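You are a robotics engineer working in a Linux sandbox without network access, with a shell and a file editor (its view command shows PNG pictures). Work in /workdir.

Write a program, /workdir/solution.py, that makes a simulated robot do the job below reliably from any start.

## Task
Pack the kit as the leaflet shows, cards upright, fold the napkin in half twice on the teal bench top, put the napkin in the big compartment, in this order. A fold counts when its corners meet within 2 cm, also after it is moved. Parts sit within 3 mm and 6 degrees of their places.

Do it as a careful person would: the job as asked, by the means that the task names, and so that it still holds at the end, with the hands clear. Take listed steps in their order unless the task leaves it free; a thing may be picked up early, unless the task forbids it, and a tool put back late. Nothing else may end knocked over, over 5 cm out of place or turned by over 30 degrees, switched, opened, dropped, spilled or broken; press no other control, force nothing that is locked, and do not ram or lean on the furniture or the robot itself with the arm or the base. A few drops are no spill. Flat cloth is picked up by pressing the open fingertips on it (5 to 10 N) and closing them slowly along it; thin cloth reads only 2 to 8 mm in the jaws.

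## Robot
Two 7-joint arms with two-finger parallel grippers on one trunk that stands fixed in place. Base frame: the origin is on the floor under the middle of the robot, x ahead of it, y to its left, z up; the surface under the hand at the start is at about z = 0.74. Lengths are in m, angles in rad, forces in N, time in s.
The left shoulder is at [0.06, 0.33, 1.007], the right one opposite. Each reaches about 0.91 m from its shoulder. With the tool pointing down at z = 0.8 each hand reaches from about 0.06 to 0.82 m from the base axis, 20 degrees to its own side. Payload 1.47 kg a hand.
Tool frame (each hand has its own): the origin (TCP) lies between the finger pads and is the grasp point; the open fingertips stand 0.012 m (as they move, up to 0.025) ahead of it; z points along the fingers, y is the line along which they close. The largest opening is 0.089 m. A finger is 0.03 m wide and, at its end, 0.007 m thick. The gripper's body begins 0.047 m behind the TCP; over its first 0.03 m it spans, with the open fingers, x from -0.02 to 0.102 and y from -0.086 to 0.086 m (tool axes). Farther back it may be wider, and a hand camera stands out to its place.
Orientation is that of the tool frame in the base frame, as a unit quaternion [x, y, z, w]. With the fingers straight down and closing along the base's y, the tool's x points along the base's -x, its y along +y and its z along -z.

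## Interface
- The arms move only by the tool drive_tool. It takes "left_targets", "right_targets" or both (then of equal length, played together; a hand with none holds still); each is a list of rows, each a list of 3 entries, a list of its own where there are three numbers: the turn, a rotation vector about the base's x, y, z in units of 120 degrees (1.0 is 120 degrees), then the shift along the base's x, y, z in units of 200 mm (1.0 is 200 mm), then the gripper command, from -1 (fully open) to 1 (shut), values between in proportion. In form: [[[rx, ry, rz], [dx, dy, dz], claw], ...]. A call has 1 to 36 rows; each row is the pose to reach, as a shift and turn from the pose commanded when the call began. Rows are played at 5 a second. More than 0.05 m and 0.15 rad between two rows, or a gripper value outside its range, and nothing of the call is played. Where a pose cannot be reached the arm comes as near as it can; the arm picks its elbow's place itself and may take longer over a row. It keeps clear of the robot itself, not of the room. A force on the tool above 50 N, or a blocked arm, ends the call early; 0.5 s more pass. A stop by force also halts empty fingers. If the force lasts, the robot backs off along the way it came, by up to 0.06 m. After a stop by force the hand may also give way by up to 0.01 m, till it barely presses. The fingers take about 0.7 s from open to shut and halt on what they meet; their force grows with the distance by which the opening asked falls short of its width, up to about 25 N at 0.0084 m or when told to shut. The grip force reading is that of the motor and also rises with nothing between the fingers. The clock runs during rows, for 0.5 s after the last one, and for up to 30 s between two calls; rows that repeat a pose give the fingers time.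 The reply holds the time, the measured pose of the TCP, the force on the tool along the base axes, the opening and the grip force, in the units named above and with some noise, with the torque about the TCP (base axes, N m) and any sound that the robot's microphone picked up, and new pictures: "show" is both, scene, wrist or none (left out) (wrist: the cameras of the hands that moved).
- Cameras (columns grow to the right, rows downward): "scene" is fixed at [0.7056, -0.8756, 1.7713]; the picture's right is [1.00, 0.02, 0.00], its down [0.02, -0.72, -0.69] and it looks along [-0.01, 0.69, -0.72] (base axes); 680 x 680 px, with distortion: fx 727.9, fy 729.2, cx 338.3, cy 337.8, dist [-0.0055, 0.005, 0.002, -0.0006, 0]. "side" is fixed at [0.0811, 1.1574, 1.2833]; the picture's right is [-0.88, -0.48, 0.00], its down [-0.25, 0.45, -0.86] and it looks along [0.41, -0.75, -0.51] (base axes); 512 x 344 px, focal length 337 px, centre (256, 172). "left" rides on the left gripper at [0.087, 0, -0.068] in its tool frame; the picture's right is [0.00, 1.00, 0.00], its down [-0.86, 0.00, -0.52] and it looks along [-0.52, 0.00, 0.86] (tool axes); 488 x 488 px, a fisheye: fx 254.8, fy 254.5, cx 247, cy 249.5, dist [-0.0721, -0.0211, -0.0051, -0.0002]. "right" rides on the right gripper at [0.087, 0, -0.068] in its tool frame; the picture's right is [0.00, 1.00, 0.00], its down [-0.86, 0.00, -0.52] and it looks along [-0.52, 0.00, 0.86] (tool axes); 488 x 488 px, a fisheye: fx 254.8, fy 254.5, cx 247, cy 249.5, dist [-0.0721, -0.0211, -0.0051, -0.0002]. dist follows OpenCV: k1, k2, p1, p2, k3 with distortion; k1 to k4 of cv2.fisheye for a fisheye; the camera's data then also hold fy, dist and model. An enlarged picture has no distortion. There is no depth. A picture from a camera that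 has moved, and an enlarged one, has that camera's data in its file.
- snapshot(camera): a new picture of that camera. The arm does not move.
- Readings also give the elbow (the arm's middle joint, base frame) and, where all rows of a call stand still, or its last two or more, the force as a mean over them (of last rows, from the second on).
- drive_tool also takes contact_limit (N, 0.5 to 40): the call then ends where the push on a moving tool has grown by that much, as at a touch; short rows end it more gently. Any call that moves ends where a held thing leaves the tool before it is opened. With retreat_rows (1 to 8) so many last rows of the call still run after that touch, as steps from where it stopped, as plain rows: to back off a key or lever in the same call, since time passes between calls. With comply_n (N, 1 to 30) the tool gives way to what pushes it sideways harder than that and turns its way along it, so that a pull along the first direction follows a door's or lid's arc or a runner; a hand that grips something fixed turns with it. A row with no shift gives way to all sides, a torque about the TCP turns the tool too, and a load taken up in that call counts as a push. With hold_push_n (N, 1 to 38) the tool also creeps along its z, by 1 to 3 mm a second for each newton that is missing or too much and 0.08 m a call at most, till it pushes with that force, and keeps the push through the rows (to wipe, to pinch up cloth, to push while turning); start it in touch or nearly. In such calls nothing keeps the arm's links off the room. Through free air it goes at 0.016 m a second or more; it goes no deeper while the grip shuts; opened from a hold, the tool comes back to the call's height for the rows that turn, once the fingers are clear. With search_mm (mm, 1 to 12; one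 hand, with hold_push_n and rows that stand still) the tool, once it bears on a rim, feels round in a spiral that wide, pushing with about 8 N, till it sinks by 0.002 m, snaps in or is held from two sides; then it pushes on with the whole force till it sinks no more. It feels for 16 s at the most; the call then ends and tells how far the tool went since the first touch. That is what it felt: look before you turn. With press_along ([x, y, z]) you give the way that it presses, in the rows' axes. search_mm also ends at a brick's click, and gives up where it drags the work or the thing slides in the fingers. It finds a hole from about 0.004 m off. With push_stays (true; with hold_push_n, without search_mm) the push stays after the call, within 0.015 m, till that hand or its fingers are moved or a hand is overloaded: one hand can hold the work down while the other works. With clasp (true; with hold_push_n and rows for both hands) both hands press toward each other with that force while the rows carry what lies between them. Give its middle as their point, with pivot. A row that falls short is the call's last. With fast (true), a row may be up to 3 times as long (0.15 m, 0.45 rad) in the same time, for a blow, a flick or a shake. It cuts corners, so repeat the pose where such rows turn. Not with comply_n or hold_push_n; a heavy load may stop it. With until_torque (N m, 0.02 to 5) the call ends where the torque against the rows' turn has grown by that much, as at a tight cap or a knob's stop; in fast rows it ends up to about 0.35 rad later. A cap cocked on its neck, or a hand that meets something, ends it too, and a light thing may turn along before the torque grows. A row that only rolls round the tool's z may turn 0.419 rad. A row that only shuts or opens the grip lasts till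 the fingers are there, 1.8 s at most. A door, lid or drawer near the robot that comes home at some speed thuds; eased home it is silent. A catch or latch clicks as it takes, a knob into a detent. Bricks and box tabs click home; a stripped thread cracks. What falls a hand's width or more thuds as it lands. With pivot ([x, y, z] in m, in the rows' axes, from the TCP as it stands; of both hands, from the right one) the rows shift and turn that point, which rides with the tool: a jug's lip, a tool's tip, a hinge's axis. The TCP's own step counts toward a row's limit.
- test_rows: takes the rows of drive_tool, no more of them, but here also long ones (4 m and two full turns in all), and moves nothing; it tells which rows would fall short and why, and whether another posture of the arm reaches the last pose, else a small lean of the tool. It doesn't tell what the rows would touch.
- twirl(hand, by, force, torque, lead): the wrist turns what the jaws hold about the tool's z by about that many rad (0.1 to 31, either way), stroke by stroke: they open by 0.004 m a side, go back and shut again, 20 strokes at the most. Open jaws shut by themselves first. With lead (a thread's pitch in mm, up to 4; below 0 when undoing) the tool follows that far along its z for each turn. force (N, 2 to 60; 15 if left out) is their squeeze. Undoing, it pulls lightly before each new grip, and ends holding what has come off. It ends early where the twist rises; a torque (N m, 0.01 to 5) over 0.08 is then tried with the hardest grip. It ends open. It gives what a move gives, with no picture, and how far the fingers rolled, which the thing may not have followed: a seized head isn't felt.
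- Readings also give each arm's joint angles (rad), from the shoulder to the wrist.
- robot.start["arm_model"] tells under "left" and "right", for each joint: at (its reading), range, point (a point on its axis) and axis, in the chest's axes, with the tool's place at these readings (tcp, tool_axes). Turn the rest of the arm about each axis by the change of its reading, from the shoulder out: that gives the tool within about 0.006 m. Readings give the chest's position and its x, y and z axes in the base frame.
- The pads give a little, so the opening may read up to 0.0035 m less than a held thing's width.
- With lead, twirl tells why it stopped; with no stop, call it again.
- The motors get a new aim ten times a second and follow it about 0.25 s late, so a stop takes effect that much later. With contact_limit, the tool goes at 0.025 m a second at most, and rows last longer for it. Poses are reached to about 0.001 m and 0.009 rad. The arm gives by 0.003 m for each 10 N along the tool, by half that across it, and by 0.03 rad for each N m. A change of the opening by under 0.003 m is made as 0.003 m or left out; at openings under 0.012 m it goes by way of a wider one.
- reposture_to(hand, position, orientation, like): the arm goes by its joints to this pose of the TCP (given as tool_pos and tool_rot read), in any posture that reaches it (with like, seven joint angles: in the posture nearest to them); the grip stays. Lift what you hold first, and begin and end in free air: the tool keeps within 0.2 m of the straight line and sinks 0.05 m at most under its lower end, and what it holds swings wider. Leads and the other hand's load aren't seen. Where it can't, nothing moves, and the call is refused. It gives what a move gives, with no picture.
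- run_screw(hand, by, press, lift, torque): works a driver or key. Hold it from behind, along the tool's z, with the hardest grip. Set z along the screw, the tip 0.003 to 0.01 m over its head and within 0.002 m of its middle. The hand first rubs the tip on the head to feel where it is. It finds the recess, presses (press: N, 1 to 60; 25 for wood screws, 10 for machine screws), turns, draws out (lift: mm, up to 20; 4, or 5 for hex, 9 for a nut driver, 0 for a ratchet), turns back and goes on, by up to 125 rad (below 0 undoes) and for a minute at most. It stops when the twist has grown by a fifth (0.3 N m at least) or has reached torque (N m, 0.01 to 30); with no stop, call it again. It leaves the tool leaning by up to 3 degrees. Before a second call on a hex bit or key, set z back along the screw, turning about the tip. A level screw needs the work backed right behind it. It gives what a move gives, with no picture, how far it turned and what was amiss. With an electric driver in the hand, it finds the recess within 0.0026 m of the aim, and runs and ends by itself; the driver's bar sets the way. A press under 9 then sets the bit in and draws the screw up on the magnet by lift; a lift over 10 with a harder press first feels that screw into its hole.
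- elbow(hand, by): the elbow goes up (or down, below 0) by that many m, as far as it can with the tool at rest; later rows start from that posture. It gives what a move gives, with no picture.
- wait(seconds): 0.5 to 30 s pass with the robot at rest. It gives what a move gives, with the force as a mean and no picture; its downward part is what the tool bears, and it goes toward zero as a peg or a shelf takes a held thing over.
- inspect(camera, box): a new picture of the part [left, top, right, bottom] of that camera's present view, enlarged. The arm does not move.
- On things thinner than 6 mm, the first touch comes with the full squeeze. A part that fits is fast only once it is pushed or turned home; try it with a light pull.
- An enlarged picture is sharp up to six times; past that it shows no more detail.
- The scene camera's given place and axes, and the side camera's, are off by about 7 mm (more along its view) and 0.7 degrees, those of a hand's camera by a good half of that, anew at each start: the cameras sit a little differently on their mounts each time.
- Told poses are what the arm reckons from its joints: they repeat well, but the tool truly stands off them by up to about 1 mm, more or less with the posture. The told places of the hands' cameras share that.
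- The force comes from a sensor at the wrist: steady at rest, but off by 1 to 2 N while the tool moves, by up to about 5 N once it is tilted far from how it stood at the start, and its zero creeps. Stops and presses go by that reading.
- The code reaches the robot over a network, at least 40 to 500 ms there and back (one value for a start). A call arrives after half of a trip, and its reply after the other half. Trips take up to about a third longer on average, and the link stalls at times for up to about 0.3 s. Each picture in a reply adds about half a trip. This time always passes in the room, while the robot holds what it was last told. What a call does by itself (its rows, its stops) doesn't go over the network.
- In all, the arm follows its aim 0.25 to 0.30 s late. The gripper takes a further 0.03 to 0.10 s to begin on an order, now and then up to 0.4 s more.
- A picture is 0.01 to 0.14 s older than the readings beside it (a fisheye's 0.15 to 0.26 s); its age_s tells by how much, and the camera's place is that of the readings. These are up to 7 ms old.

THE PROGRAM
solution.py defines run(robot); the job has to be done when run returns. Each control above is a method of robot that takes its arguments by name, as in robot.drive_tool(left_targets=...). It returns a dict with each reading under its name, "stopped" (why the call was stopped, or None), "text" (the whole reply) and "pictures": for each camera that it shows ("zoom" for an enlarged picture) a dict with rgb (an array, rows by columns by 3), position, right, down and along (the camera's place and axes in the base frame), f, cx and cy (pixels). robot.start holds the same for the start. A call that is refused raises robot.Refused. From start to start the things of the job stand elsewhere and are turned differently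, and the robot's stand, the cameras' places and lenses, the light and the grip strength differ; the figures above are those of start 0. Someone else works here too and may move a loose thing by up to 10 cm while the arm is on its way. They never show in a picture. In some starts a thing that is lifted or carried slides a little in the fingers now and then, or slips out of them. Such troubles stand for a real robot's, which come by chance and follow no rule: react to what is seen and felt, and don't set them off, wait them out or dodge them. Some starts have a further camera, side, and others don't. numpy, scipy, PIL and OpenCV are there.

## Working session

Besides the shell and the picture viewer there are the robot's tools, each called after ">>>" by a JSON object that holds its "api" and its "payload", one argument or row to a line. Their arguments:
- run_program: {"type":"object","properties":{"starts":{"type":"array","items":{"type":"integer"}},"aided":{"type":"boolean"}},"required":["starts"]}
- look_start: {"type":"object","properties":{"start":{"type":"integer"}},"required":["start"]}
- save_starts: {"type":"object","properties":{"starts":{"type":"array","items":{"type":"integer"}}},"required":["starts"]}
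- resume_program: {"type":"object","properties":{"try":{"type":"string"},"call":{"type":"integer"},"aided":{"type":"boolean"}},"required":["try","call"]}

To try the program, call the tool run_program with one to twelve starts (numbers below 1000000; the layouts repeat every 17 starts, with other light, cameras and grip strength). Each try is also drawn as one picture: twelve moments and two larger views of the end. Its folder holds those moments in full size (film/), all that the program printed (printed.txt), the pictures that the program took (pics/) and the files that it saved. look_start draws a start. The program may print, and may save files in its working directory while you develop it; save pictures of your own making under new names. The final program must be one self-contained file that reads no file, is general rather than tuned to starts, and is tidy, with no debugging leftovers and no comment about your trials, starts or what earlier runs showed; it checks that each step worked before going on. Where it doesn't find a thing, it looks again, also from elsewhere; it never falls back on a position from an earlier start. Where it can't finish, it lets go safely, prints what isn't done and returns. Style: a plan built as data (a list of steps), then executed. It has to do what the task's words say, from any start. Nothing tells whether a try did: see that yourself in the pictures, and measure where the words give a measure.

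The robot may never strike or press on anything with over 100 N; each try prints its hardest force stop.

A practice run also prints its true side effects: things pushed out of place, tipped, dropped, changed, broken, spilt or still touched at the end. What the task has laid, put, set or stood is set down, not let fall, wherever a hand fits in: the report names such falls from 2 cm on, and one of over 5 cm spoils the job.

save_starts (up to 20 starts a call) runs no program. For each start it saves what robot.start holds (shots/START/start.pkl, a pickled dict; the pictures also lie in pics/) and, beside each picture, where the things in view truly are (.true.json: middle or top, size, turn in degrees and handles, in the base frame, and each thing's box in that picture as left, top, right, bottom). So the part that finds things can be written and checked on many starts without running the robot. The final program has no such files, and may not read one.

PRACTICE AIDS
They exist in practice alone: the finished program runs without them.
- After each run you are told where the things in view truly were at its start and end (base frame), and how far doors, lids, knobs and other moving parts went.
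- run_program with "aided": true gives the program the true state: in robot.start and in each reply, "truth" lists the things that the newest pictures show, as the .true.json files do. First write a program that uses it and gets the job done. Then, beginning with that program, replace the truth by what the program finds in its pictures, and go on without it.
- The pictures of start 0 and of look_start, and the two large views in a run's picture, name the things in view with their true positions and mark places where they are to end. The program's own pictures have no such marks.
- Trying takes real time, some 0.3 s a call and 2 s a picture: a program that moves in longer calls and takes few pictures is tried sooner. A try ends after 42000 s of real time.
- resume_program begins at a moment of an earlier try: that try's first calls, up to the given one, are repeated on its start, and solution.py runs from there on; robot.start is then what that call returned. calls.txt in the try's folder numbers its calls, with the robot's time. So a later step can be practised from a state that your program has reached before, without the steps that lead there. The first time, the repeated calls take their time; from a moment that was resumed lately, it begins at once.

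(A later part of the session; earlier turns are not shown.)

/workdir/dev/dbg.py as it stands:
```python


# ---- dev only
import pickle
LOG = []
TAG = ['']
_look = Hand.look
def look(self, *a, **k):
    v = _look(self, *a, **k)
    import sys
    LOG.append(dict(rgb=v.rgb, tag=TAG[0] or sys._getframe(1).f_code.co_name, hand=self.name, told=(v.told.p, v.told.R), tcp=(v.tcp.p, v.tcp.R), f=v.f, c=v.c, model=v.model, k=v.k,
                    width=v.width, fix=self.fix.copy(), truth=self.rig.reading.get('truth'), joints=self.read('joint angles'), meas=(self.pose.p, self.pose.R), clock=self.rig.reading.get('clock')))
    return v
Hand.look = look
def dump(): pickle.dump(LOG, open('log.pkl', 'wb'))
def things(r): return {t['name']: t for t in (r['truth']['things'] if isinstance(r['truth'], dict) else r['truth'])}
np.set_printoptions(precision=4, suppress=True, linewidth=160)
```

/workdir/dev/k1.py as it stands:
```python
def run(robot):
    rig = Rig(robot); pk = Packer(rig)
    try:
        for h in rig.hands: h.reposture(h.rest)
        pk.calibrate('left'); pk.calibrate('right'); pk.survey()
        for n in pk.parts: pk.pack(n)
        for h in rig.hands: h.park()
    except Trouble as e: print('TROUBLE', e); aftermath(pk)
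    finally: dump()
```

```bash
cd /workdir; wc -l dev/p*.py dev/dbg.py dev/pk.py dev/k1.py; cat dev/p0_base.py dev/p1_hand.py
```

```text
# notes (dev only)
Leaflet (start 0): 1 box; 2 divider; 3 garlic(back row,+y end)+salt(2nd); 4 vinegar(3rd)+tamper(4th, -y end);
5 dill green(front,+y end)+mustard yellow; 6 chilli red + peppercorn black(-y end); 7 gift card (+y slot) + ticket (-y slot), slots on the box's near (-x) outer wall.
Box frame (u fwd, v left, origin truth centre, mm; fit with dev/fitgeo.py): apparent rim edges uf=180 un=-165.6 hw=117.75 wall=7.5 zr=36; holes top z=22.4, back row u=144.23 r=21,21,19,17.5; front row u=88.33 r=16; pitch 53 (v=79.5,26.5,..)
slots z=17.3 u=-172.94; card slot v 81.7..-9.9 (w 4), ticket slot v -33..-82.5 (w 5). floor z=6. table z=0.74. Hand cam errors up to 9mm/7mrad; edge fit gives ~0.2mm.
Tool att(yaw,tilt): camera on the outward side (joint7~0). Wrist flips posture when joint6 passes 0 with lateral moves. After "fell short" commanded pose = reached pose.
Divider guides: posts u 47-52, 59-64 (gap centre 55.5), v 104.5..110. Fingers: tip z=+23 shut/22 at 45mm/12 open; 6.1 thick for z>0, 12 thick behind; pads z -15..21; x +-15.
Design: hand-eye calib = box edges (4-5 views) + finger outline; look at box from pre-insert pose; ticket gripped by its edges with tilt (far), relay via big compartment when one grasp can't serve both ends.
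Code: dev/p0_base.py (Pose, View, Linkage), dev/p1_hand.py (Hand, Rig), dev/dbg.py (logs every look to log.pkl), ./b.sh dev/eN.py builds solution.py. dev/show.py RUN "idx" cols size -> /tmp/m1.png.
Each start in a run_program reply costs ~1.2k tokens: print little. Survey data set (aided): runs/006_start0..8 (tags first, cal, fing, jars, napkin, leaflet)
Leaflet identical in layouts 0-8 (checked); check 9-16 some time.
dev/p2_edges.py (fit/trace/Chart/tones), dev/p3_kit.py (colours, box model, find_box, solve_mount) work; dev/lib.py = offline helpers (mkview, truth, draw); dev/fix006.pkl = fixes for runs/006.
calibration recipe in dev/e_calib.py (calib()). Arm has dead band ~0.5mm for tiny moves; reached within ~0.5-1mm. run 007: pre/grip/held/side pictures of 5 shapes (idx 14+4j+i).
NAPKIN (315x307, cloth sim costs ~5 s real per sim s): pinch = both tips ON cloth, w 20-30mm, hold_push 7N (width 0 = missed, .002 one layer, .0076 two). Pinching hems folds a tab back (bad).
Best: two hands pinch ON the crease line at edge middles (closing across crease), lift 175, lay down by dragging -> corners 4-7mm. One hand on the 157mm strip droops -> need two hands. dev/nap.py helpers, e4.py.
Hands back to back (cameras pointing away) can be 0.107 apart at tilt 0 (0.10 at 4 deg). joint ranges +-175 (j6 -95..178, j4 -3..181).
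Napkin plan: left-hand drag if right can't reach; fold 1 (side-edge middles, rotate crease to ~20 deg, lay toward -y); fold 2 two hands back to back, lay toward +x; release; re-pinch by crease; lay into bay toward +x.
dev/p7_napkin.py (Cloth, find_cloth) good; dev/p8_fold.py (drag + fold 1 work, run 015). Build: ./b.sh dev/cal.py dev/e6.py. Pinch must close ALONG a free edge. Fold 2 pinch (w40, 7.5N) took only the top layer (width .0026).
  214 dev/p0_base.py
  163 dev/p1_hand.py
  185 dev/p2_edges.py
  102 dev/p3_kit.py
  153 dev/p4_parts.py
   71 dev/p5_plan.py
  244 dev/p6_pack.py
   56 dev/p7_napkin.py
  176 dev/p8_fold.py
   16 dev/pk.py
   17 dev/dbg.py
   16 dev/pk.py
    9 dev/k1.py
 1422 total
from functools import cached_property

import cv2
import numpy as np
from scipy.spatial.transform import Rotation

HANDS = ('left', 'right')
BENCH = 0.74
MM = 0.001
UP = np.array([0.0, 0.0, 1.0])
EYE = np.array([0.087, 0.0, -0.068])      # the hand camera in the tool frame
GAZE = np.array([-0.516, 0.0, 0.857])     # its line of sight
OPEN = 0.0887
CRUISE = BENCH + 0.2                      # the TCP's least height on its way
rad = np.radians
norm = np.linalg.norm


class Trouble(Exception):
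    """A step that cannot be finished."""


# ---------------------------------------------------------------- geometry

def turn(vector):
    return cv2.Rodrigues(np.array(vector, float))[0]


def turn_of(matrix):
    return Rotation.from_matrix(matrix).as_rotvec()


def wrap(angle, period=2 * np.pi):
    return (angle + period / 2) % period - period / 2


def heading(angle):
    return np.array([np.cos(angle), np.sin(angle), 0.0])


def bearing(vector):
    return np.arctan2(vector[1], vector[0])


def unit(vectors):
    return vectors / (norm(vectors, axis=-1, keepdims=True) + 1e-12)


class Pose:
    """A place and an attitude; pose @ other chains two, pose(points) maps points."""

    def __init__(self, p=(0, 0, 0), R=np.eye(3)):
        self.p, self.R = np.array(p, float), np.array(R, float)

    def __matmul__(self, other):
        return Pose(self(other.p), self.R @ other.R)

    def __call__(self, points):
        return np.asarray(points, float) @ self.R.T + self.p

    def __add__(self, shift):
        return Pose(self.p + shift, self.R)

    def inv(self):
        return Pose(-self.p @ self.R, self.R.T)

    def nudged(self, x):
        """Shifted by x[:3] and turned by x[3:], both in its own axes."""
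        return self @ Pose(x[:3], turn(x[3:6]))

    def at_height(self, z):
        return Pose([self.p[0], self.p[1], z], self.R)

    def toward(self, other, share):
        return Pose(self.p + share * (other.p - self.p), turn(share * turn_of(other.R @ self.R.T)) @ self.R)

    def gap(self, other):
        return norm(other.p - self.p), norm(turn_of(other.R @ self.R.T))

    @property
    def yaw(self):
        return bearing(self.R[:, 0])


def upright(p, yaw=0.0):
    return Pose(p, turn([0, 0, yaw]))


def tool(p, yaw, tilt=0.0):
    """A tool pose: the camera stands out toward yaw, and the fingers lean that way by tilt."""
    return Pose(p, turn([0, 0, yaw]) @ turn([0, -tilt, 0]) @ np.diag([1.0, -1.0, -1.0]))


def viewpoint(target, yaw, tilt, distance):
    """The tool pose whose camera looks straight at the target."""
    R = tool(target, yaw, tilt).R
    return Pose(np.asarray(target) - R @ (GAZE * distance + EYE), R)


def overhead(target, yaw, height, tilt=0.17):
    """The tool pose whose camera stands straight over the target."""
    R = tool(target, yaw, tilt).R
    return Pose(np.asarray(target) + height * UP - R @ EYE, R)


def corners(low, high):
    return np.array([[x, y, z] for x in (low[0], high[0]) for y in (low[1], high[1]) for z in (low[2], high[2])])


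# ---------------------------------------------------------------- cameras

class View:
    """A picture, its lens, and the poses of the camera and of the hand that took it."""

    def __init__(self, data, hand=None, tcp=None, width=OPEN):
        self.rgb = data['rgb']
        u, _, vt = np.linalg.svd(np.array([data['right'], data['down'], data['along']], float).T)
        self.told = self.eye = Pose(data['position'], u @ vt)
        self.f = np.array([data['f'], data.get('fy', data['f'])])
        self.c = np.array([data['cx'], data['cy']]) - 0.5
        self.model, self.k = data.get('model'), data.get('dist')
        self.hand, self.tcp, self.width = hand, tcp, width

    def bend(self, angle):
        a2 = angle * angle
        return angle * (1 + a2 * (self.k[0] + a2 * (self.k[1] + a2 * (self.k[2] + a2 * self.k[3]))))

    def project(self, points, eye=None):
        eye = eye or self.eye
        local = (np.asarray(points, float) - eye.p) @ eye.R
        xy, z = local[..., :2], local[..., 2:]
        if self.model == 'fisheye':
            r = norm(xy, axis=-1, keepdims=True) + 1e-12
            return xy / r * self.bend(np.minimum(np.arctan2(r, z), 1.35)) * self.f + self.c
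        return xy / np.maximum(z, 1e-4) * self.f + self.c

    def inside(self, pixels, margin=3):
        ok = (pixels.min(-1) > margin) & (pixels[..., 0] < self.rgb.shape[1] - 1 - margin)
        ok &= pixels[..., 1] < self.rgb.shape[0] - 1 - margin
        return ok & (norm(pixels - self.c, axis=-1) < 236 - margin) if self.model == 'fisheye' else ok


def sample(image, pixels):
    """The image's values at an array of pixel positions."""
    flat = np.clip(pixels, -9, 9000).reshape(-1, 2).astype(np.float32)
    count = len(flat)
    flat = np.concatenate([flat, np.zeros((-count % 1024 or 1024, 2), np.float32)]).reshape(-1, 1024, 2)
    values = cv2.remap(image, flat, None, cv2.INTER_LINEAR)
    return values.reshape(-1, *image.shape[2:])[:count].reshape(*pixels.shape[:-1], *image.shape[2:])


# ---------------------------------------------------------------- arms

class Linkage:
    """The joints of one arm, to tell which poses it reaches and in which posture."""

    def __init__(self, model, chest):
        self.zero = np.array(model['at'])
        self.limits = np.array(model['range'])
        self.points = chest(model['point'])
        self.axes = unit(np.array(model['axis'])) @ chest.R.T
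        self.tcp = chest @ Pose(model['tcp'], np.array(model['tool_axes']).T)
        self.shoulder = self.points[0]

    def forward(self, joints):
        """The tool's pose, and the points and axes of the joints."""
        R, p, points, axes = np.eye(3), np.zeros(3), [], []
        for point, axis, angle in zip(self.points, self.axes, joints - self.zero):
            points.append(R @ point + p)
            axes.append(R @ axis)
            R = R @ turn(axis * angle)
            p = points[-1] - R @ point
        return Pose(p, R) @ self.tcp, np.array(points), np.array(axes)

    def spare(self, pose):
        """How much reach is left at this pose, with the wrist on the shoulder's side."""
        way = self.shoulder - pose([0, 0, -0.247])
        along = way @ pose.R[:, 2]
        return 0.649 - np.hypot(along, norm(way - along * pose.R[:, 2]) - 0.076)

    def azimuth(self, point):
        return bearing(np.asarray(point) - self.shoulder)

    def eased(self, pose, spare=0.015):
        """The pose, leaning about the fingertips away from the shoulder as far as the reach needs."""
        tips, leaning = pose([0, 0, 0.023]), pose
        axis = heading(self.azimuth(pose.p) - np.pi / 2)
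        for angle in np.arange(0.01, 0.9, 0.01):
            if self.spare(leaning) >= spare:
                break
            leaning = Pose(tips, turn(angle * axis)) @ (pose + -tips)
        return leaning

    def swing(self, pose):
        """How far the hand is turned from pointing its camera away from the shoulder."""
        return wrap(pose.yaw - self.azimuth(pose.p))

    def posture(self, pose):
        """Joint angles for the pose with the elbow up and the wrist unflipped, or None."""
        start = self.azimuth(pose.p)
        joints = np.array([start * self.axes[0, 2], 0.2, 0, 1.6, 0, 1.2, -self.swing(pose)])
        weights = np.array([1, 1, 0.6, 1, 0.6, 1, 1.5])
        for step in range(70):
            now, points, axes = self.forward(joints)
            error = np.concatenate([pose.p - now.p, 0.3 * turn_of(pose.R @ now.R.T)])
            if step > 35 and norm(error) < 1e-4:
                inside = (joints > self.limits[:, 0] + 0.12) & (joints < self.limits[:, 1] - 0.12)
                return joints if inside.all() else None
            J = np.vstack([np.cross(axes, now.p - points).T, 0.3 * axes.T]) * weights
            inverse = J.T @ np.linalg.inv(J @ J.T + 2e-4 * np.eye(6))
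            wish = -0.3 * joints * [0, 0, 1, 0, 1, 0, 0] * (step < 35)
            change = weights * (inverse @ (error - J @ wish) + wish)
            joints = joints + change * min(1, 0.3 / (abs(change).max() + 1e-9))
        return None


def claw_for(width):
    return float(np.clip(1 - 2 * width / 0.0893, -1, 1))


def easing(count):
    shares = np.arange(1, count + 1) / count
    return shares - 0.2 * np.sin(2 * np.pi * shares) / (2 * np.pi)


def between(start, goals, pace, arm=0.2):
    """Poses from start through the goals, at most pace apart, easing in and out of each leg."""
    poses = []
    for goal in goals:
        length, angle = start.gap(goal)
        count = int(np.ceil(1.2 * max(length / pace, angle / min(0.14, pace / arm), 1e-6)))
        poses += [start.toward(goal, share) for share in easing(count)]
        start = goal
    return poses


def row(start, pose, claw):
    return [(turn_of(pose.R @ start.R.T) / rad(120)).tolist(), ((pose.p - start.p) / 0.2).tolist(), float(claw)]


class Hand:
    """One arm with its gripper and camera."""

    def __init__(self, rig, name):
        start = rig.robot.start
        self.rig, self.robot, self.name = rig, rig.robot, name
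        chest = Pose(start['chest position'], np.array(start['chest axes']).T)
        self.arm = Linkage(start['arm_model'][name], chest)
        self.side = 1 if name == 'left' else -1
        self.rest = tool([0.4, 0.6 * self.side, 1.05], 0.6 * self.side, 0.1)
        self.claw = -1.0
        self.lens = View(start['pictures'][name])
        self.mount = self.pose.inv() @ self.lens.told
        self.fix = np.zeros(6)

    def read(self, what):
        return np.array(self.rig.reading[f'{self.name}_{what}'])

    @property
    def pose(self):
        return Pose(self.read('tool_pos'), Rotation.from_quat(self.read('tool_rot')).as_matrix())

    @property
    def width(self):
        return float(self.read('gripper_width'))

    def play(self, poses, claws=None, **options):
        return self.rig.play({self: poses}, {self: claws} if claws is not None else {}, **options)

    def move(self, *goals, pace=0.045, hold=0, **options):
        return self.play(between(self.pose, goals, pace) + [goals[-1]] * hold, **options)

    def route(self, goal, height=CRUISE):
        """Three stations to the goal: up clear of the bench, half way round, and over the goal."""
        first, last = (pose.at_height(max(pose.p[2], height)) for pose in (self.pose, goal))
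        half = first.toward(last, 0.5)
        swings = self.arm.swing(first), self.arm.swing(last)
        if abs(swings[0] - swings[1]) > 2:
            half = tool(half.p, self.arm.azimuth(half.p) + np.mean(swings))
        return [self.arm.eased(pose) for pose in (first, half, last)]

    def go(self, goal, height=CRUISE, hold=0):
        return self.rig.go({self: goal}, height, hold)

    def grip(self, width):
        """Sets the opening; a width of 0 squeezes with the full force."""
        return self.rig.grip([self], width)

    def reposture(self, pose):
        joints = self.arm.posture(pose)
        if joints is None:
            return False
        try:
            self.rig.note(self.robot.reposture_to(
                hand=self.name, position=pose.p.tolist(), like=joints.tolist(),
                orientation=Rotation.from_matrix(pose.R).as_quat().tolist()))
        except self.robot.Refused:
            return False
        return True

    def park(self):
        if self.pose.gap(self.rest)[0] > 0.02:
            self.go(self.rest)
        if abs(self.read('joint angles')[4]) > 1.2:
            self.reposture(self.rest)

    def look(self, points=None, pad=5):
        """A new picture from this hand: the whole fisheye, or enlarged round the points."""
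        if points is None:
            data = self.rig.note(self.robot.snapshot(camera=self.name))['pictures'][self.name]
        else:
            pixels = self.lens.project(points, (self.pose @ self.mount).nudged(self.fix))
            middle = np.clip((pixels.min(0) + pixels.max(0)) / 2, 60, 428)
            half = np.clip(np.ptp(pixels, axis=0).max() / 2 + pad, 30, 150)
            box = np.clip([middle - half, middle + half], 0, 488).ravel().astype(int).tolist()
            data = self.rig.note(self.robot.inspect(camera=self.name, box=box))['pictures']['zoom']
        view = View(data, self, None, self.width)
        view.tcp = view.told @ self.mount.inv()
        view.eye = view.told.nudged(self.fix)
        return view


class Rig:
    """The robot with its latest readings."""

    def __init__(self, robot):
        self.robot, self.reading = robot, dict(robot.start)
        self.left, self.right = self.hands = [Hand(self, name) for name in HANDS]

    def other(self, hand):
        return self.left if hand is self.right else self.right

    def note(self, reply):
        self.reading.update(reply)
        return reply

    def play(self, paths, claws, **options):
        """Drives each hand through its poses, one a row; tells why that ended early, if it did."""
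        starts = {hand: hand.pose for hand in paths}
        steps = {hand: [(starts[hand], hand.claw)] for hand in paths}
        for k, poses in enumerate(zip(*paths.values())):
            gaps = np.array([steps[hand][-1][0].gap(pose) for hand, pose in zip(paths, poses)])
            count = int((gaps / [0.049, 0.147]).max()) + 1
            for hand, pose in zip(paths, poses):
                last, claw = steps[hand][-1][0], claws[hand][k] if hand in claws else hand.claw
                steps[hand] += [(last.toward(pose, (j + 1) / count), claw) for j in range(count)]
        for first in range(1, max(map(len, steps.values())), 36):
            rows = {}
            for hand in paths:
                part = steps[hand][first:first + 36]
                rows[hand.name + '_targets'] = [row(starts[hand], pose, claw) for pose, claw in part]
                starts[hand], hand.claw = part[-1]
            reply = self.note(self.robot.drive_tool(**rows, **options))
            short = [str(value) for key, value in reply.items() if 'out of reach' in key]
            if reply['stopped'] or short:
                return reply['stopped'] or 'out of reach: ' + short[0]
        return None

    def move(self, goals, pace=0.045, hold=0, **options):
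        """Moves the hands together, each through its own list of goals."""
        paths = {hand: [hand.pose] for hand in goals}
        for leg in zip(*goals.values()):
            count = max(len(between(paths[hand][-1], [goal], pace)) for hand, goal in zip(goals, leg))
            for hand, goal in zip(goals, leg):
                paths[hand] += [paths[hand][-1].toward(goal, share) for share in easing(count)]
        return self.play({hand: path[1:] + path[-1:] * hold for hand, path in paths.items()}, {}, **options)

    def go(self, goals, height=CRUISE, hold=0):
        """Takes the hands to their goals over the tops of things."""
        return self.move({hand: hand.route(goal, height) + [goal] for hand, goal in goals.items()}, hold=hold)

    def grip(self, hands, width, rows=2):
        return self.play({hand: [hand.pose] * rows for hand in hands}, {hand: [claw_for(width)] * rows for hand in hands})

    def carry(self, grips, frames):
        """Takes the hands along with a moving frame, in which grips gives their poses."""
        return self.play({hand: [hand.arm.eased(frame @ grip) for frame in frames] for hand, grip in grips.items()}, {})
```

```bash
cd /workdir; cat dev/p2_edges.py dev/p3_kit.py
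```

```text
# ---------------------------------------------------------------- fitting outlines to pictures

def edge(a, b, outward, sign=0, step=0.004):
    """Rows of point, tangent, outward direction and sign (+1: brighter outward, 0: either)."""
    a, b = np.array(a, float), np.array(b, float)
    count = max(2, int(norm(b - a) / step))
    points = a + (b - a) * ((np.arange(count) + 0.5) / count)[:, None]
    return np.hstack([points, np.tile([*unit(b - a), *outward, sign], (count, 1))])


def ring(centre, radius, sign=0, count=28):
    angles = (np.arange(count) + 0.3) * 2 * np.pi / count
    out = np.stack([np.cos(angles), np.sin(angles), 0 * angles], 1)
    return np.hstack([centre + radius * out, np.cross(UP, out), out, np.full((count, 1), sign)])


def gripper_mask(view):
    """The pixels that the hand's own fingers and body may cover."""
    half = view.width / 2
    tip = fingertip(view.width) + 0.0015
    lumps = [corners([-0.04, -0.05, -0.09], [0.022, 0.05, -0.042])]
    for side in (-1, 1):
        lumps += [corners([-0.0165, half - 0.001, tip - 0.04], [0.0165, half + 0.0082, tip]) * [1, side, 1],
                  corners([-0.012, half, tip - 0.05], [0.012, half + 0.014, tip - 0.018]) * [1, side, 1],
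                  corners([-0.02, half - 0.002, -0.06], [0.02, half + 0.03, tip - 0.036]) * [1, side, 1]]
    return cover(view, [view.tcp(lump) for lump in lumps])


def fingertip(width):
    """How far the fingertips stand ahead of the TCP."""
    return np.sqrt(0.055 ** 2 - (width / 2 - 0.01) ** 2) - 0.031


def cover(view, lumps, mask=None):
    """Marks the pixels covered by convex lumps, each given by its corners."""
    mask = np.zeros(view.rgb.shape[:2], np.uint8) if mask is None else mask
    for lump in lumps:
        lump = np.vstack([lump, (lump + np.roll(lump, 1, 0)) / 2, (lump + np.roll(lump, 2, 0)) / 2])
        ahead = (lump - view.eye.p) @ view.eye.R[:, 2] > 0.01
        if ahead.sum() > 2:
            pixels = np.clip(view.project(lump[ahead]), -4000, 4000)
            cv2.fillConvexPoly(mask, cv2.convexHull(pixels.round().astype(np.int32)), 1)
    return mask


def across(view, rows, eye, mask):
    """The rows of an outline that can be seen, with their pixels, normals and pixels per metre."""
    pixels = view.project(rows[:, :3], eye)
    along = unit(view.project(rows[:, :3] + 1e-4 * rows[:, 3:6], eye) - pixels)
    normals = along[:, ::-1] * [-1, 1]
    outward = ((view.project(rows[:, :3] + 1e-4 * rows[:, 6:9], eye) - pixels) * normals).sum(1)
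    normals *= np.where(outward < 0, -1, 1)[:, None]
    seen = view.inside(pixels, 5) & (sample(mask, pixels) == 0) & ((rows[:, :3] - eye.p) @ eye.R[:, 2] > 0.02)
    scale = view.f[0] / np.median(norm(rows[:, :3] - eye.p, axis=1)) if len(rows) else 1.0
    return rows[seen], pixels[seen], normals[seen], scale


def contrast(change, signs):
    """The strength of an edge from the change of colour over it."""
    either = norm(change, axis=-1) / np.sqrt(3)
    return np.where(signs == 0, either, signs * change.mean(-1))


def trace(view, rows, eye, mask, reach):
    """Looks for the picture's edge within reach (m) of each point of the outline."""
    rows, pixels, normals, scale = across(view, rows, eye, mask)
    reach = max(reach * scale, 2.5)
    step = max(0.5, reach / 16)
    image = cv2.GaussianBlur(view.rgb.astype(np.float32), (0, 0), max(0.7, step))
    offsets = np.arange(-int(reach / step) - 2, int(reach / step) + 3) * step
    line = pixels[:, None] + normals[:, None] * offsets[:, None]
    sideways = 1.5 * normals[:, None, ::-1] * [-1, 1]
    colours = sum(sample(image, line + k * sideways) for k in (-1, 0, 1)) / 3
    change = (colours[:, 3:] - colours[:, :-3]) * 120 / (colours[:, 3:] + colours[:, :-3] + 60).mean(-1, keepdims=True)
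    strength = contrast(change, rows[:, 9:10])
    offsets = (offsets[3:] + offsets[:-3]) / 2
    peaks = strength[:, 1:-1] * (strength[:, 1:-1] >= np.maximum(strength[:, :-2], strength[:, 2:]))
    best = (np.sqrt(np.maximum(peaks, 0)) * np.exp(-(offsets[1:-1] / reach) ** 2)).argmax(1) + 1
    a, b, c = (strength[np.arange(len(best)), best + k] for k in (-1, 0, 1))
    shift = offsets[best] + step * np.clip((a - c) / np.minimum(2 * (a - 2 * b + c), -1e-6), -1, 1)
    weight = np.clip((b - 2.5) / 5, 0, 1) * (b >= np.maximum(a, c))
    return rows[:, :3], pixels + normals * shift[:, None], normals, weight, scale


def fit(terms, spread, reaches, start=None):
    """Finds the small changes x that lay outlines onto the edges in pictures.

    A term is (view, mask, outline, eye): eye(x) is the camera's pose in the outline's frame, and
    outline(eye) the rows to look for. spread tells how far each entry of x may be from zero.
    Returns x, the share of the outlines that was met, and how many points were in view.
    """
    spread = np.array(spread, float)
    x = np.zeros(len(spread)) if start is None else np.array(start, float)
    for reach in reaches:
        marks = [trace(view, outline(eye(x)), eye(x), mask, reach) for view, mask, outline, eye in terms]
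        weights = np.concatenate([mark[3] for mark in marks])
        scales = np.concatenate([np.full(len(mark[3]), mark[4]) for mark in marks])
        if len(weights) < 8:
            return x, 0.0, len(weights)

        def misses(x):
            return np.concatenate([((view.project(mark[0], eye(x)) - mark[1]) * mark[2]).sum(1)
                                   for (view, _, _, eye), mark in zip(terms, marks)])

        miss = misses(x)
        J = np.stack([(misses(x + 1e-5 * e) - miss) / 1e-5 for e in np.eye(len(x))], 1)
        change = np.zeros(len(x))
        for softness in (1, 0.5, 0.25, 0.25):
            w = weights / (1 + ((miss + J @ change) / np.maximum(0.6, softness * reach * scales)) ** 2) ** 2
            change = -np.linalg.solve(J.T @ (J * w[:, None]) + np.diag(spread ** -2), J.T @ (w * miss) + x / spread ** 2)
        x = x + change
    met = (weights > 0.2) & (abs(miss + J @ change) < np.maximum(1.0, 0.0005 * scales))
    return x, met.mean(), len(met)


# ---------------------------------------------------------------- colours

def tones(view):
    """Each pixel's redness, blueness and brightness in logarithms, relative to the bench top."""
    logs = np.log(cv2.GaussianBlur(view.rgb.astype(np.float32), (0, 0), 0.7) + 10)
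    tone = np.dstack([logs[..., 0] - logs[..., 1], logs[..., 2] - logs[..., 1], logs.mean(2)])
    spots = tone[::4, ::4].reshape(-1, 3)
    teal = spots[(spots[:, 0] < -0.2) & (spots[:, 1] > -0.22)]
    return tone - (np.median(teal, 0) if len(teal) > 50 else np.median(spots, 0))


def likeness(tone, colour):
    """From 0 to 1, how well the tones agree with a colour given as ranges."""
    low, high = np.array(colour).T
    return np.exp(-((np.maximum(0, np.maximum(low - tone, tone - high)) / [0.07, 0.07, 0.14]) ** 2).sum(-1))


class Chart:
    """What several views show over a part of the bench, as maps at chosen heights."""

    def __init__(self, views, low, high, cell=0.003):
        self.cell = cell
        xs, ys = (np.arange(low[k], high[k], cell) for k in (0, 1))
        self.grid = np.stack([*np.meshgrid(xs, ys, indexing='ij'), np.full((len(xs), len(ys)), BENCH)], -1)
        self.views = [(view, tones(view), gripper_mask(view)) for view in views]
        self.layers = {}

    def seen(self, height):
        """For each view, the tones of the cells at this height and which cells it shows."""
        if height not in self.layers:
            self.layers[height] = []
            for view, tone, mask in self.views:
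                pixels = view.project(self.grid + height * UP)
                seen = view.inside(pixels) & (sample(mask, pixels) == 0)
                self.layers[height].append((sample(tone, pixels), seen))
        return self.layers[height]

    def layer(self, height, colour):
        """How much the views agree that each cell at this height has the colour."""
        votes = sum(likeness(tone, colour) * seen for tone, seen in self.seen(height))
        count = sum(seen for _, seen in self.seen(height))
        return ((votes / np.maximum(count, 1.15)) ** 2).astype(np.float32)

    def stencil(self, size, yaw):
        """Averages over a disc (one size) or rectangle (two), less a band round it."""
        reach = int((norm(size) / 2 + 0.02) / self.cell)
        spots = np.stack(np.meshgrid(*[np.arange(-reach, reach + 1) * self.cell] * 2, indexing='ij'), -1)
        if len(size) == 1:
            beyond = norm(spots, axis=-1) - size[0] / 2
        else:
            beyond = (abs(spots @ turn([0, 0, yaw])[:2, :2]) - np.array(size) / 2).max(-1)
        inner = np.clip(0.5 - beyond / self.cell, 0, 1)
        band = (beyond > 0.003) & (beyond < 0.013)
        return (inner / inner.sum() - band / band.sum()).astype(np.float32)

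    def guesses(self, patches, count, allowed=None):
        """The likeliest poses of a thing with these patches (height, colour, size), with their scores."""
        yaws = [0.0] if len(patches[0][2]) == 1 else rad(np.arange(-90, 90, 3))
        maps = [self.layer(height, colour) for height, colour, _ in patches]
        scores = np.array([sum(cv2.filter2D(layer, -1, self.stencil(patch[2], yaw), borderType=cv2.BORDER_CONSTANT)
                               for layer, patch in zip(maps, patches)) / len(maps) for yaw in yaws])
        best = scores.max(0) * (1 if allowed is None else allowed)
        found = []
        for _ in range(count):
            cell = np.unravel_index(best.argmax(), best.shape)
            found.append((upright(self.grid[cell], yaws[scores[:, cell[0], cell[1]].argmax()]), float(best[cell])))
            best[norm(self.grid - self.grid[cell], axis=-1) < 0.02] = -1
        return found


# ---------------------------------------------------------------- the kit

# Colours as ranges of redness, blueness and brightness relative to the bench top.
GREEN = ((0.0, 0.2), (-0.8, -0.38), (-0.1, 0.7))
YELLOW = ((0.38, 0.55), (-1.1, -0.55), (0.2, 0.8))
RED = ((0.85, 1.5), (-0.42, -0.12), (-0.35, 0.3))
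BLACK = ((0.28, 0.4), (-0.05, 0.03), (-0.95, -0.25))
WHITE = ((0.22, 0.34), (-0.03, 0.04), (0.7, 1.1))
IVORY = ((0.27, 0.37), (-0.14, -0.07), (0.0, 0.9))
WOOD = ((0.4, 0.53), (-0.3, -0.19), (-0.15, 0.7))
GOLD = ((0.42, 0.58), (-0.92, -0.62), (-0.55, 0.35))
AMBER = ((0.56, 0.9), (-0.6, -0.14), (-0.8, 0.05))
FOREST = ((-0.16, 0.08), (-0.23, -0.14), (-0.95, 0.1))
PAPER = ((0.22, 0.37), (-0.14, 0.04), (0.0, 1.1))
WALNUT = ((0.4, 0.56), (-0.18, -0.07), (-0.8, -0.15))

# The box's frame: x runs toward the holes, y to the left, and z starts on the bench.
FLOOR, TRAY, RIM, LEDGE = 0.006, 0.0222, 0.036, 0.0175
BACK_ROW, FRONT_ROW, PITCH = 0.1442, 0.0883, 0.053
HOLES = ([(BACK_ROW, (1.5 - k) * PITCH, r) for k, r in enumerate((0.021, 0.021, 0.019, 0.0175))]
         + [(FRONT_ROW, (1.5 - k) * PITCH, 0.016) for k in range(4)])
SLOT_LINE = -0.1729
SLOTS = ((0.0359, 0.0916, 0.004), (-0.0577, 0.0495, 0.005))     # middle, length, width
GUIDE_LINE = 0.0555
BAY = np.array([-0.055, 0.0, FLOOR])                            # the middle of the big compartment
RACK = 0.016                                                    # the height of the cards' racks on the bench
BOX_PATCHES = [(0.03, WOOD, (0.346, 0.236))]


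def box_rows():
    far, near, half, wall = 0.18, -0.1656, 0.11775, 0.0075
    rows = [ring([x, y, TRAY], r, 1) for x, y, r in HOLES]
    for x, out in ((far, 1), (near, -1)):
        rows += [edge([x, -0.114, RIM], [x, 0.114, RIM], [out, 0, 0], -1, 0.006),
                 edge([x - out * wall, -0.105, RIM], [x - out * wall, 0.105, RIM], [-out, 0, 0], -1, 0.006)]
    for out in (-1, 1):
        rows.append(edge([near + 0.004, out * half, RIM], [far - 0.004, out * half, RIM], [0, out, 0], -1, 0.006))
        for y, length, width in SLOTS:
            x, end = SLOT_LINE + out * width / 2, y + out * length / 2
            rows += [edge([x, y - length / 2 + 0.002, LEDGE], [x, y + length / 2 - 0.002, LEDGE], [out, 0, 0], 1, 0.003),
                     edge([SLOT_LINE - 0.001, end, LEDGE], [SLOT_LINE + 0.001, end, LEDGE], [0, out, 0], 1, 0.0006)]
    return np.vstack(rows)


BOX_ROWS = box_rows()


def box_outline(eye):
    """The box's edges that stand out from this place: rims seen against what lies beyond, holes, slots."""
    points, sight = BOX_ROWS[:, :3], eye.p - BOX_ROWS[:, :3]
    at_rim = points + sight * ((RIM - points[:, 2]) / sight[:, 2])[:, None]
    rim = (points[:, 2] == RIM) & ((sight * BOX_ROWS[:, 6:9]).sum(1) < -0.005)
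    hole = (points[:, 2] == TRAY) & (at_rim[:, 0] < 0.170) & (abs(at_rim[:, 1]) < 0.108)
    slot = (points[:, 2] == LEDGE) & (at_rim[:, 0] < -0.1675)
    return BOX_ROWS[rim | hole | slot]


def finger_rows(width):
    """The edges of the fingers against the background, in the tool frame."""
    half, tip = width / 2, 0.0187
    rows = []
    for s in (-1, 1):
        rows += [edge([0.015, s * (half + 0.007), tip - 0.014], [0.015, s * (half + 0.007), tip - 0.001], [0, s, 0], 1, 0.0006),
                 edge([0.015, s * (half + 0.0026), tip], [0.015, s * (half + 0.0064), tip], [0, 0, 1], 1, 0.0002)]
    return np.vstack(rows)


def flat(x):
    """A change of (x, y, yaw) as a nudge of a pose."""
    return [x[0], x[1], 0, 0, 0, x[2]]


def find_box(view):
    """The box's pose from one wide picture, or None."""
    best = (0.45, None)
    mask = gripper_mask(view)
    for pose, _ in Chart([view], (0.2, -0.55), (1.0, 0.45), 0.005).guesses(BOX_PATCHES, 2):
        for half_turn in (0, np.pi):
            guess = pose.nudged(flat([0, 0, half_turn])).nudged(flat([-0.007, 0, 0]))
            term = (view, mask, box_outline, lambda x: guess.nudged(flat(x)).inv() @ view.eye.nudged(x[3:]))
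            x, met, count = fit([term], [0.01, 0.01, 0.05] + [0.003] * 6, (0.012, 0.008, 0.005, 0.003))
            if met > best[0] and count > 150:
                best = (met, guess.nudged(flat(x)))
    return best[1]


def solve_mount(views, finger_view, box):
    """The camera's offset from its told place, the box's pose, and how well both outlines were met."""
    def box_eye(k, view):
        return lambda x: box.nudged([*x[6:9], 0, 0, x[9]]).inv() @ view.told.nudged(x[:6] + x[10 + 6 * k:16 + 6 * k])

    spread = [0.005] * 3 + [0.007] * 3 + [0.01, 0.01, 0.0005, 0.03] + ([0.0003] * 3 + [0.0004] * 3) * len(views)
    terms = [(view, gripper_mask(view), box_outline, box_eye(k, view)) for k, view in enumerate(views)]
    x, _, _ = fit(terms, spread, (0.009, 0.007, 0.005, 0.003, 0.002))
    rows, clear = finger_rows(finger_view.width), np.zeros(finger_view.rgb.shape[:2], np.uint8)
    mount = finger_view.tcp.inv() @ finger_view.told
    terms.append((finger_view, clear, lambda eye: rows, lambda x: mount.nudged(x[:6])))
    x, met, _ = fit(terms, spread, (0.003, 0.002, 0.0015, 0.001), x)
    fingers_met = fit([(finger_view, clear, lambda eye: rows, lambda _: mount.nudged(x[:6]))], [1], [0.001])[1]
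    return x[:6], box.nudged([*x[6:8], 0, 0, 0, x[9]]), min(met, fingers_met)
```

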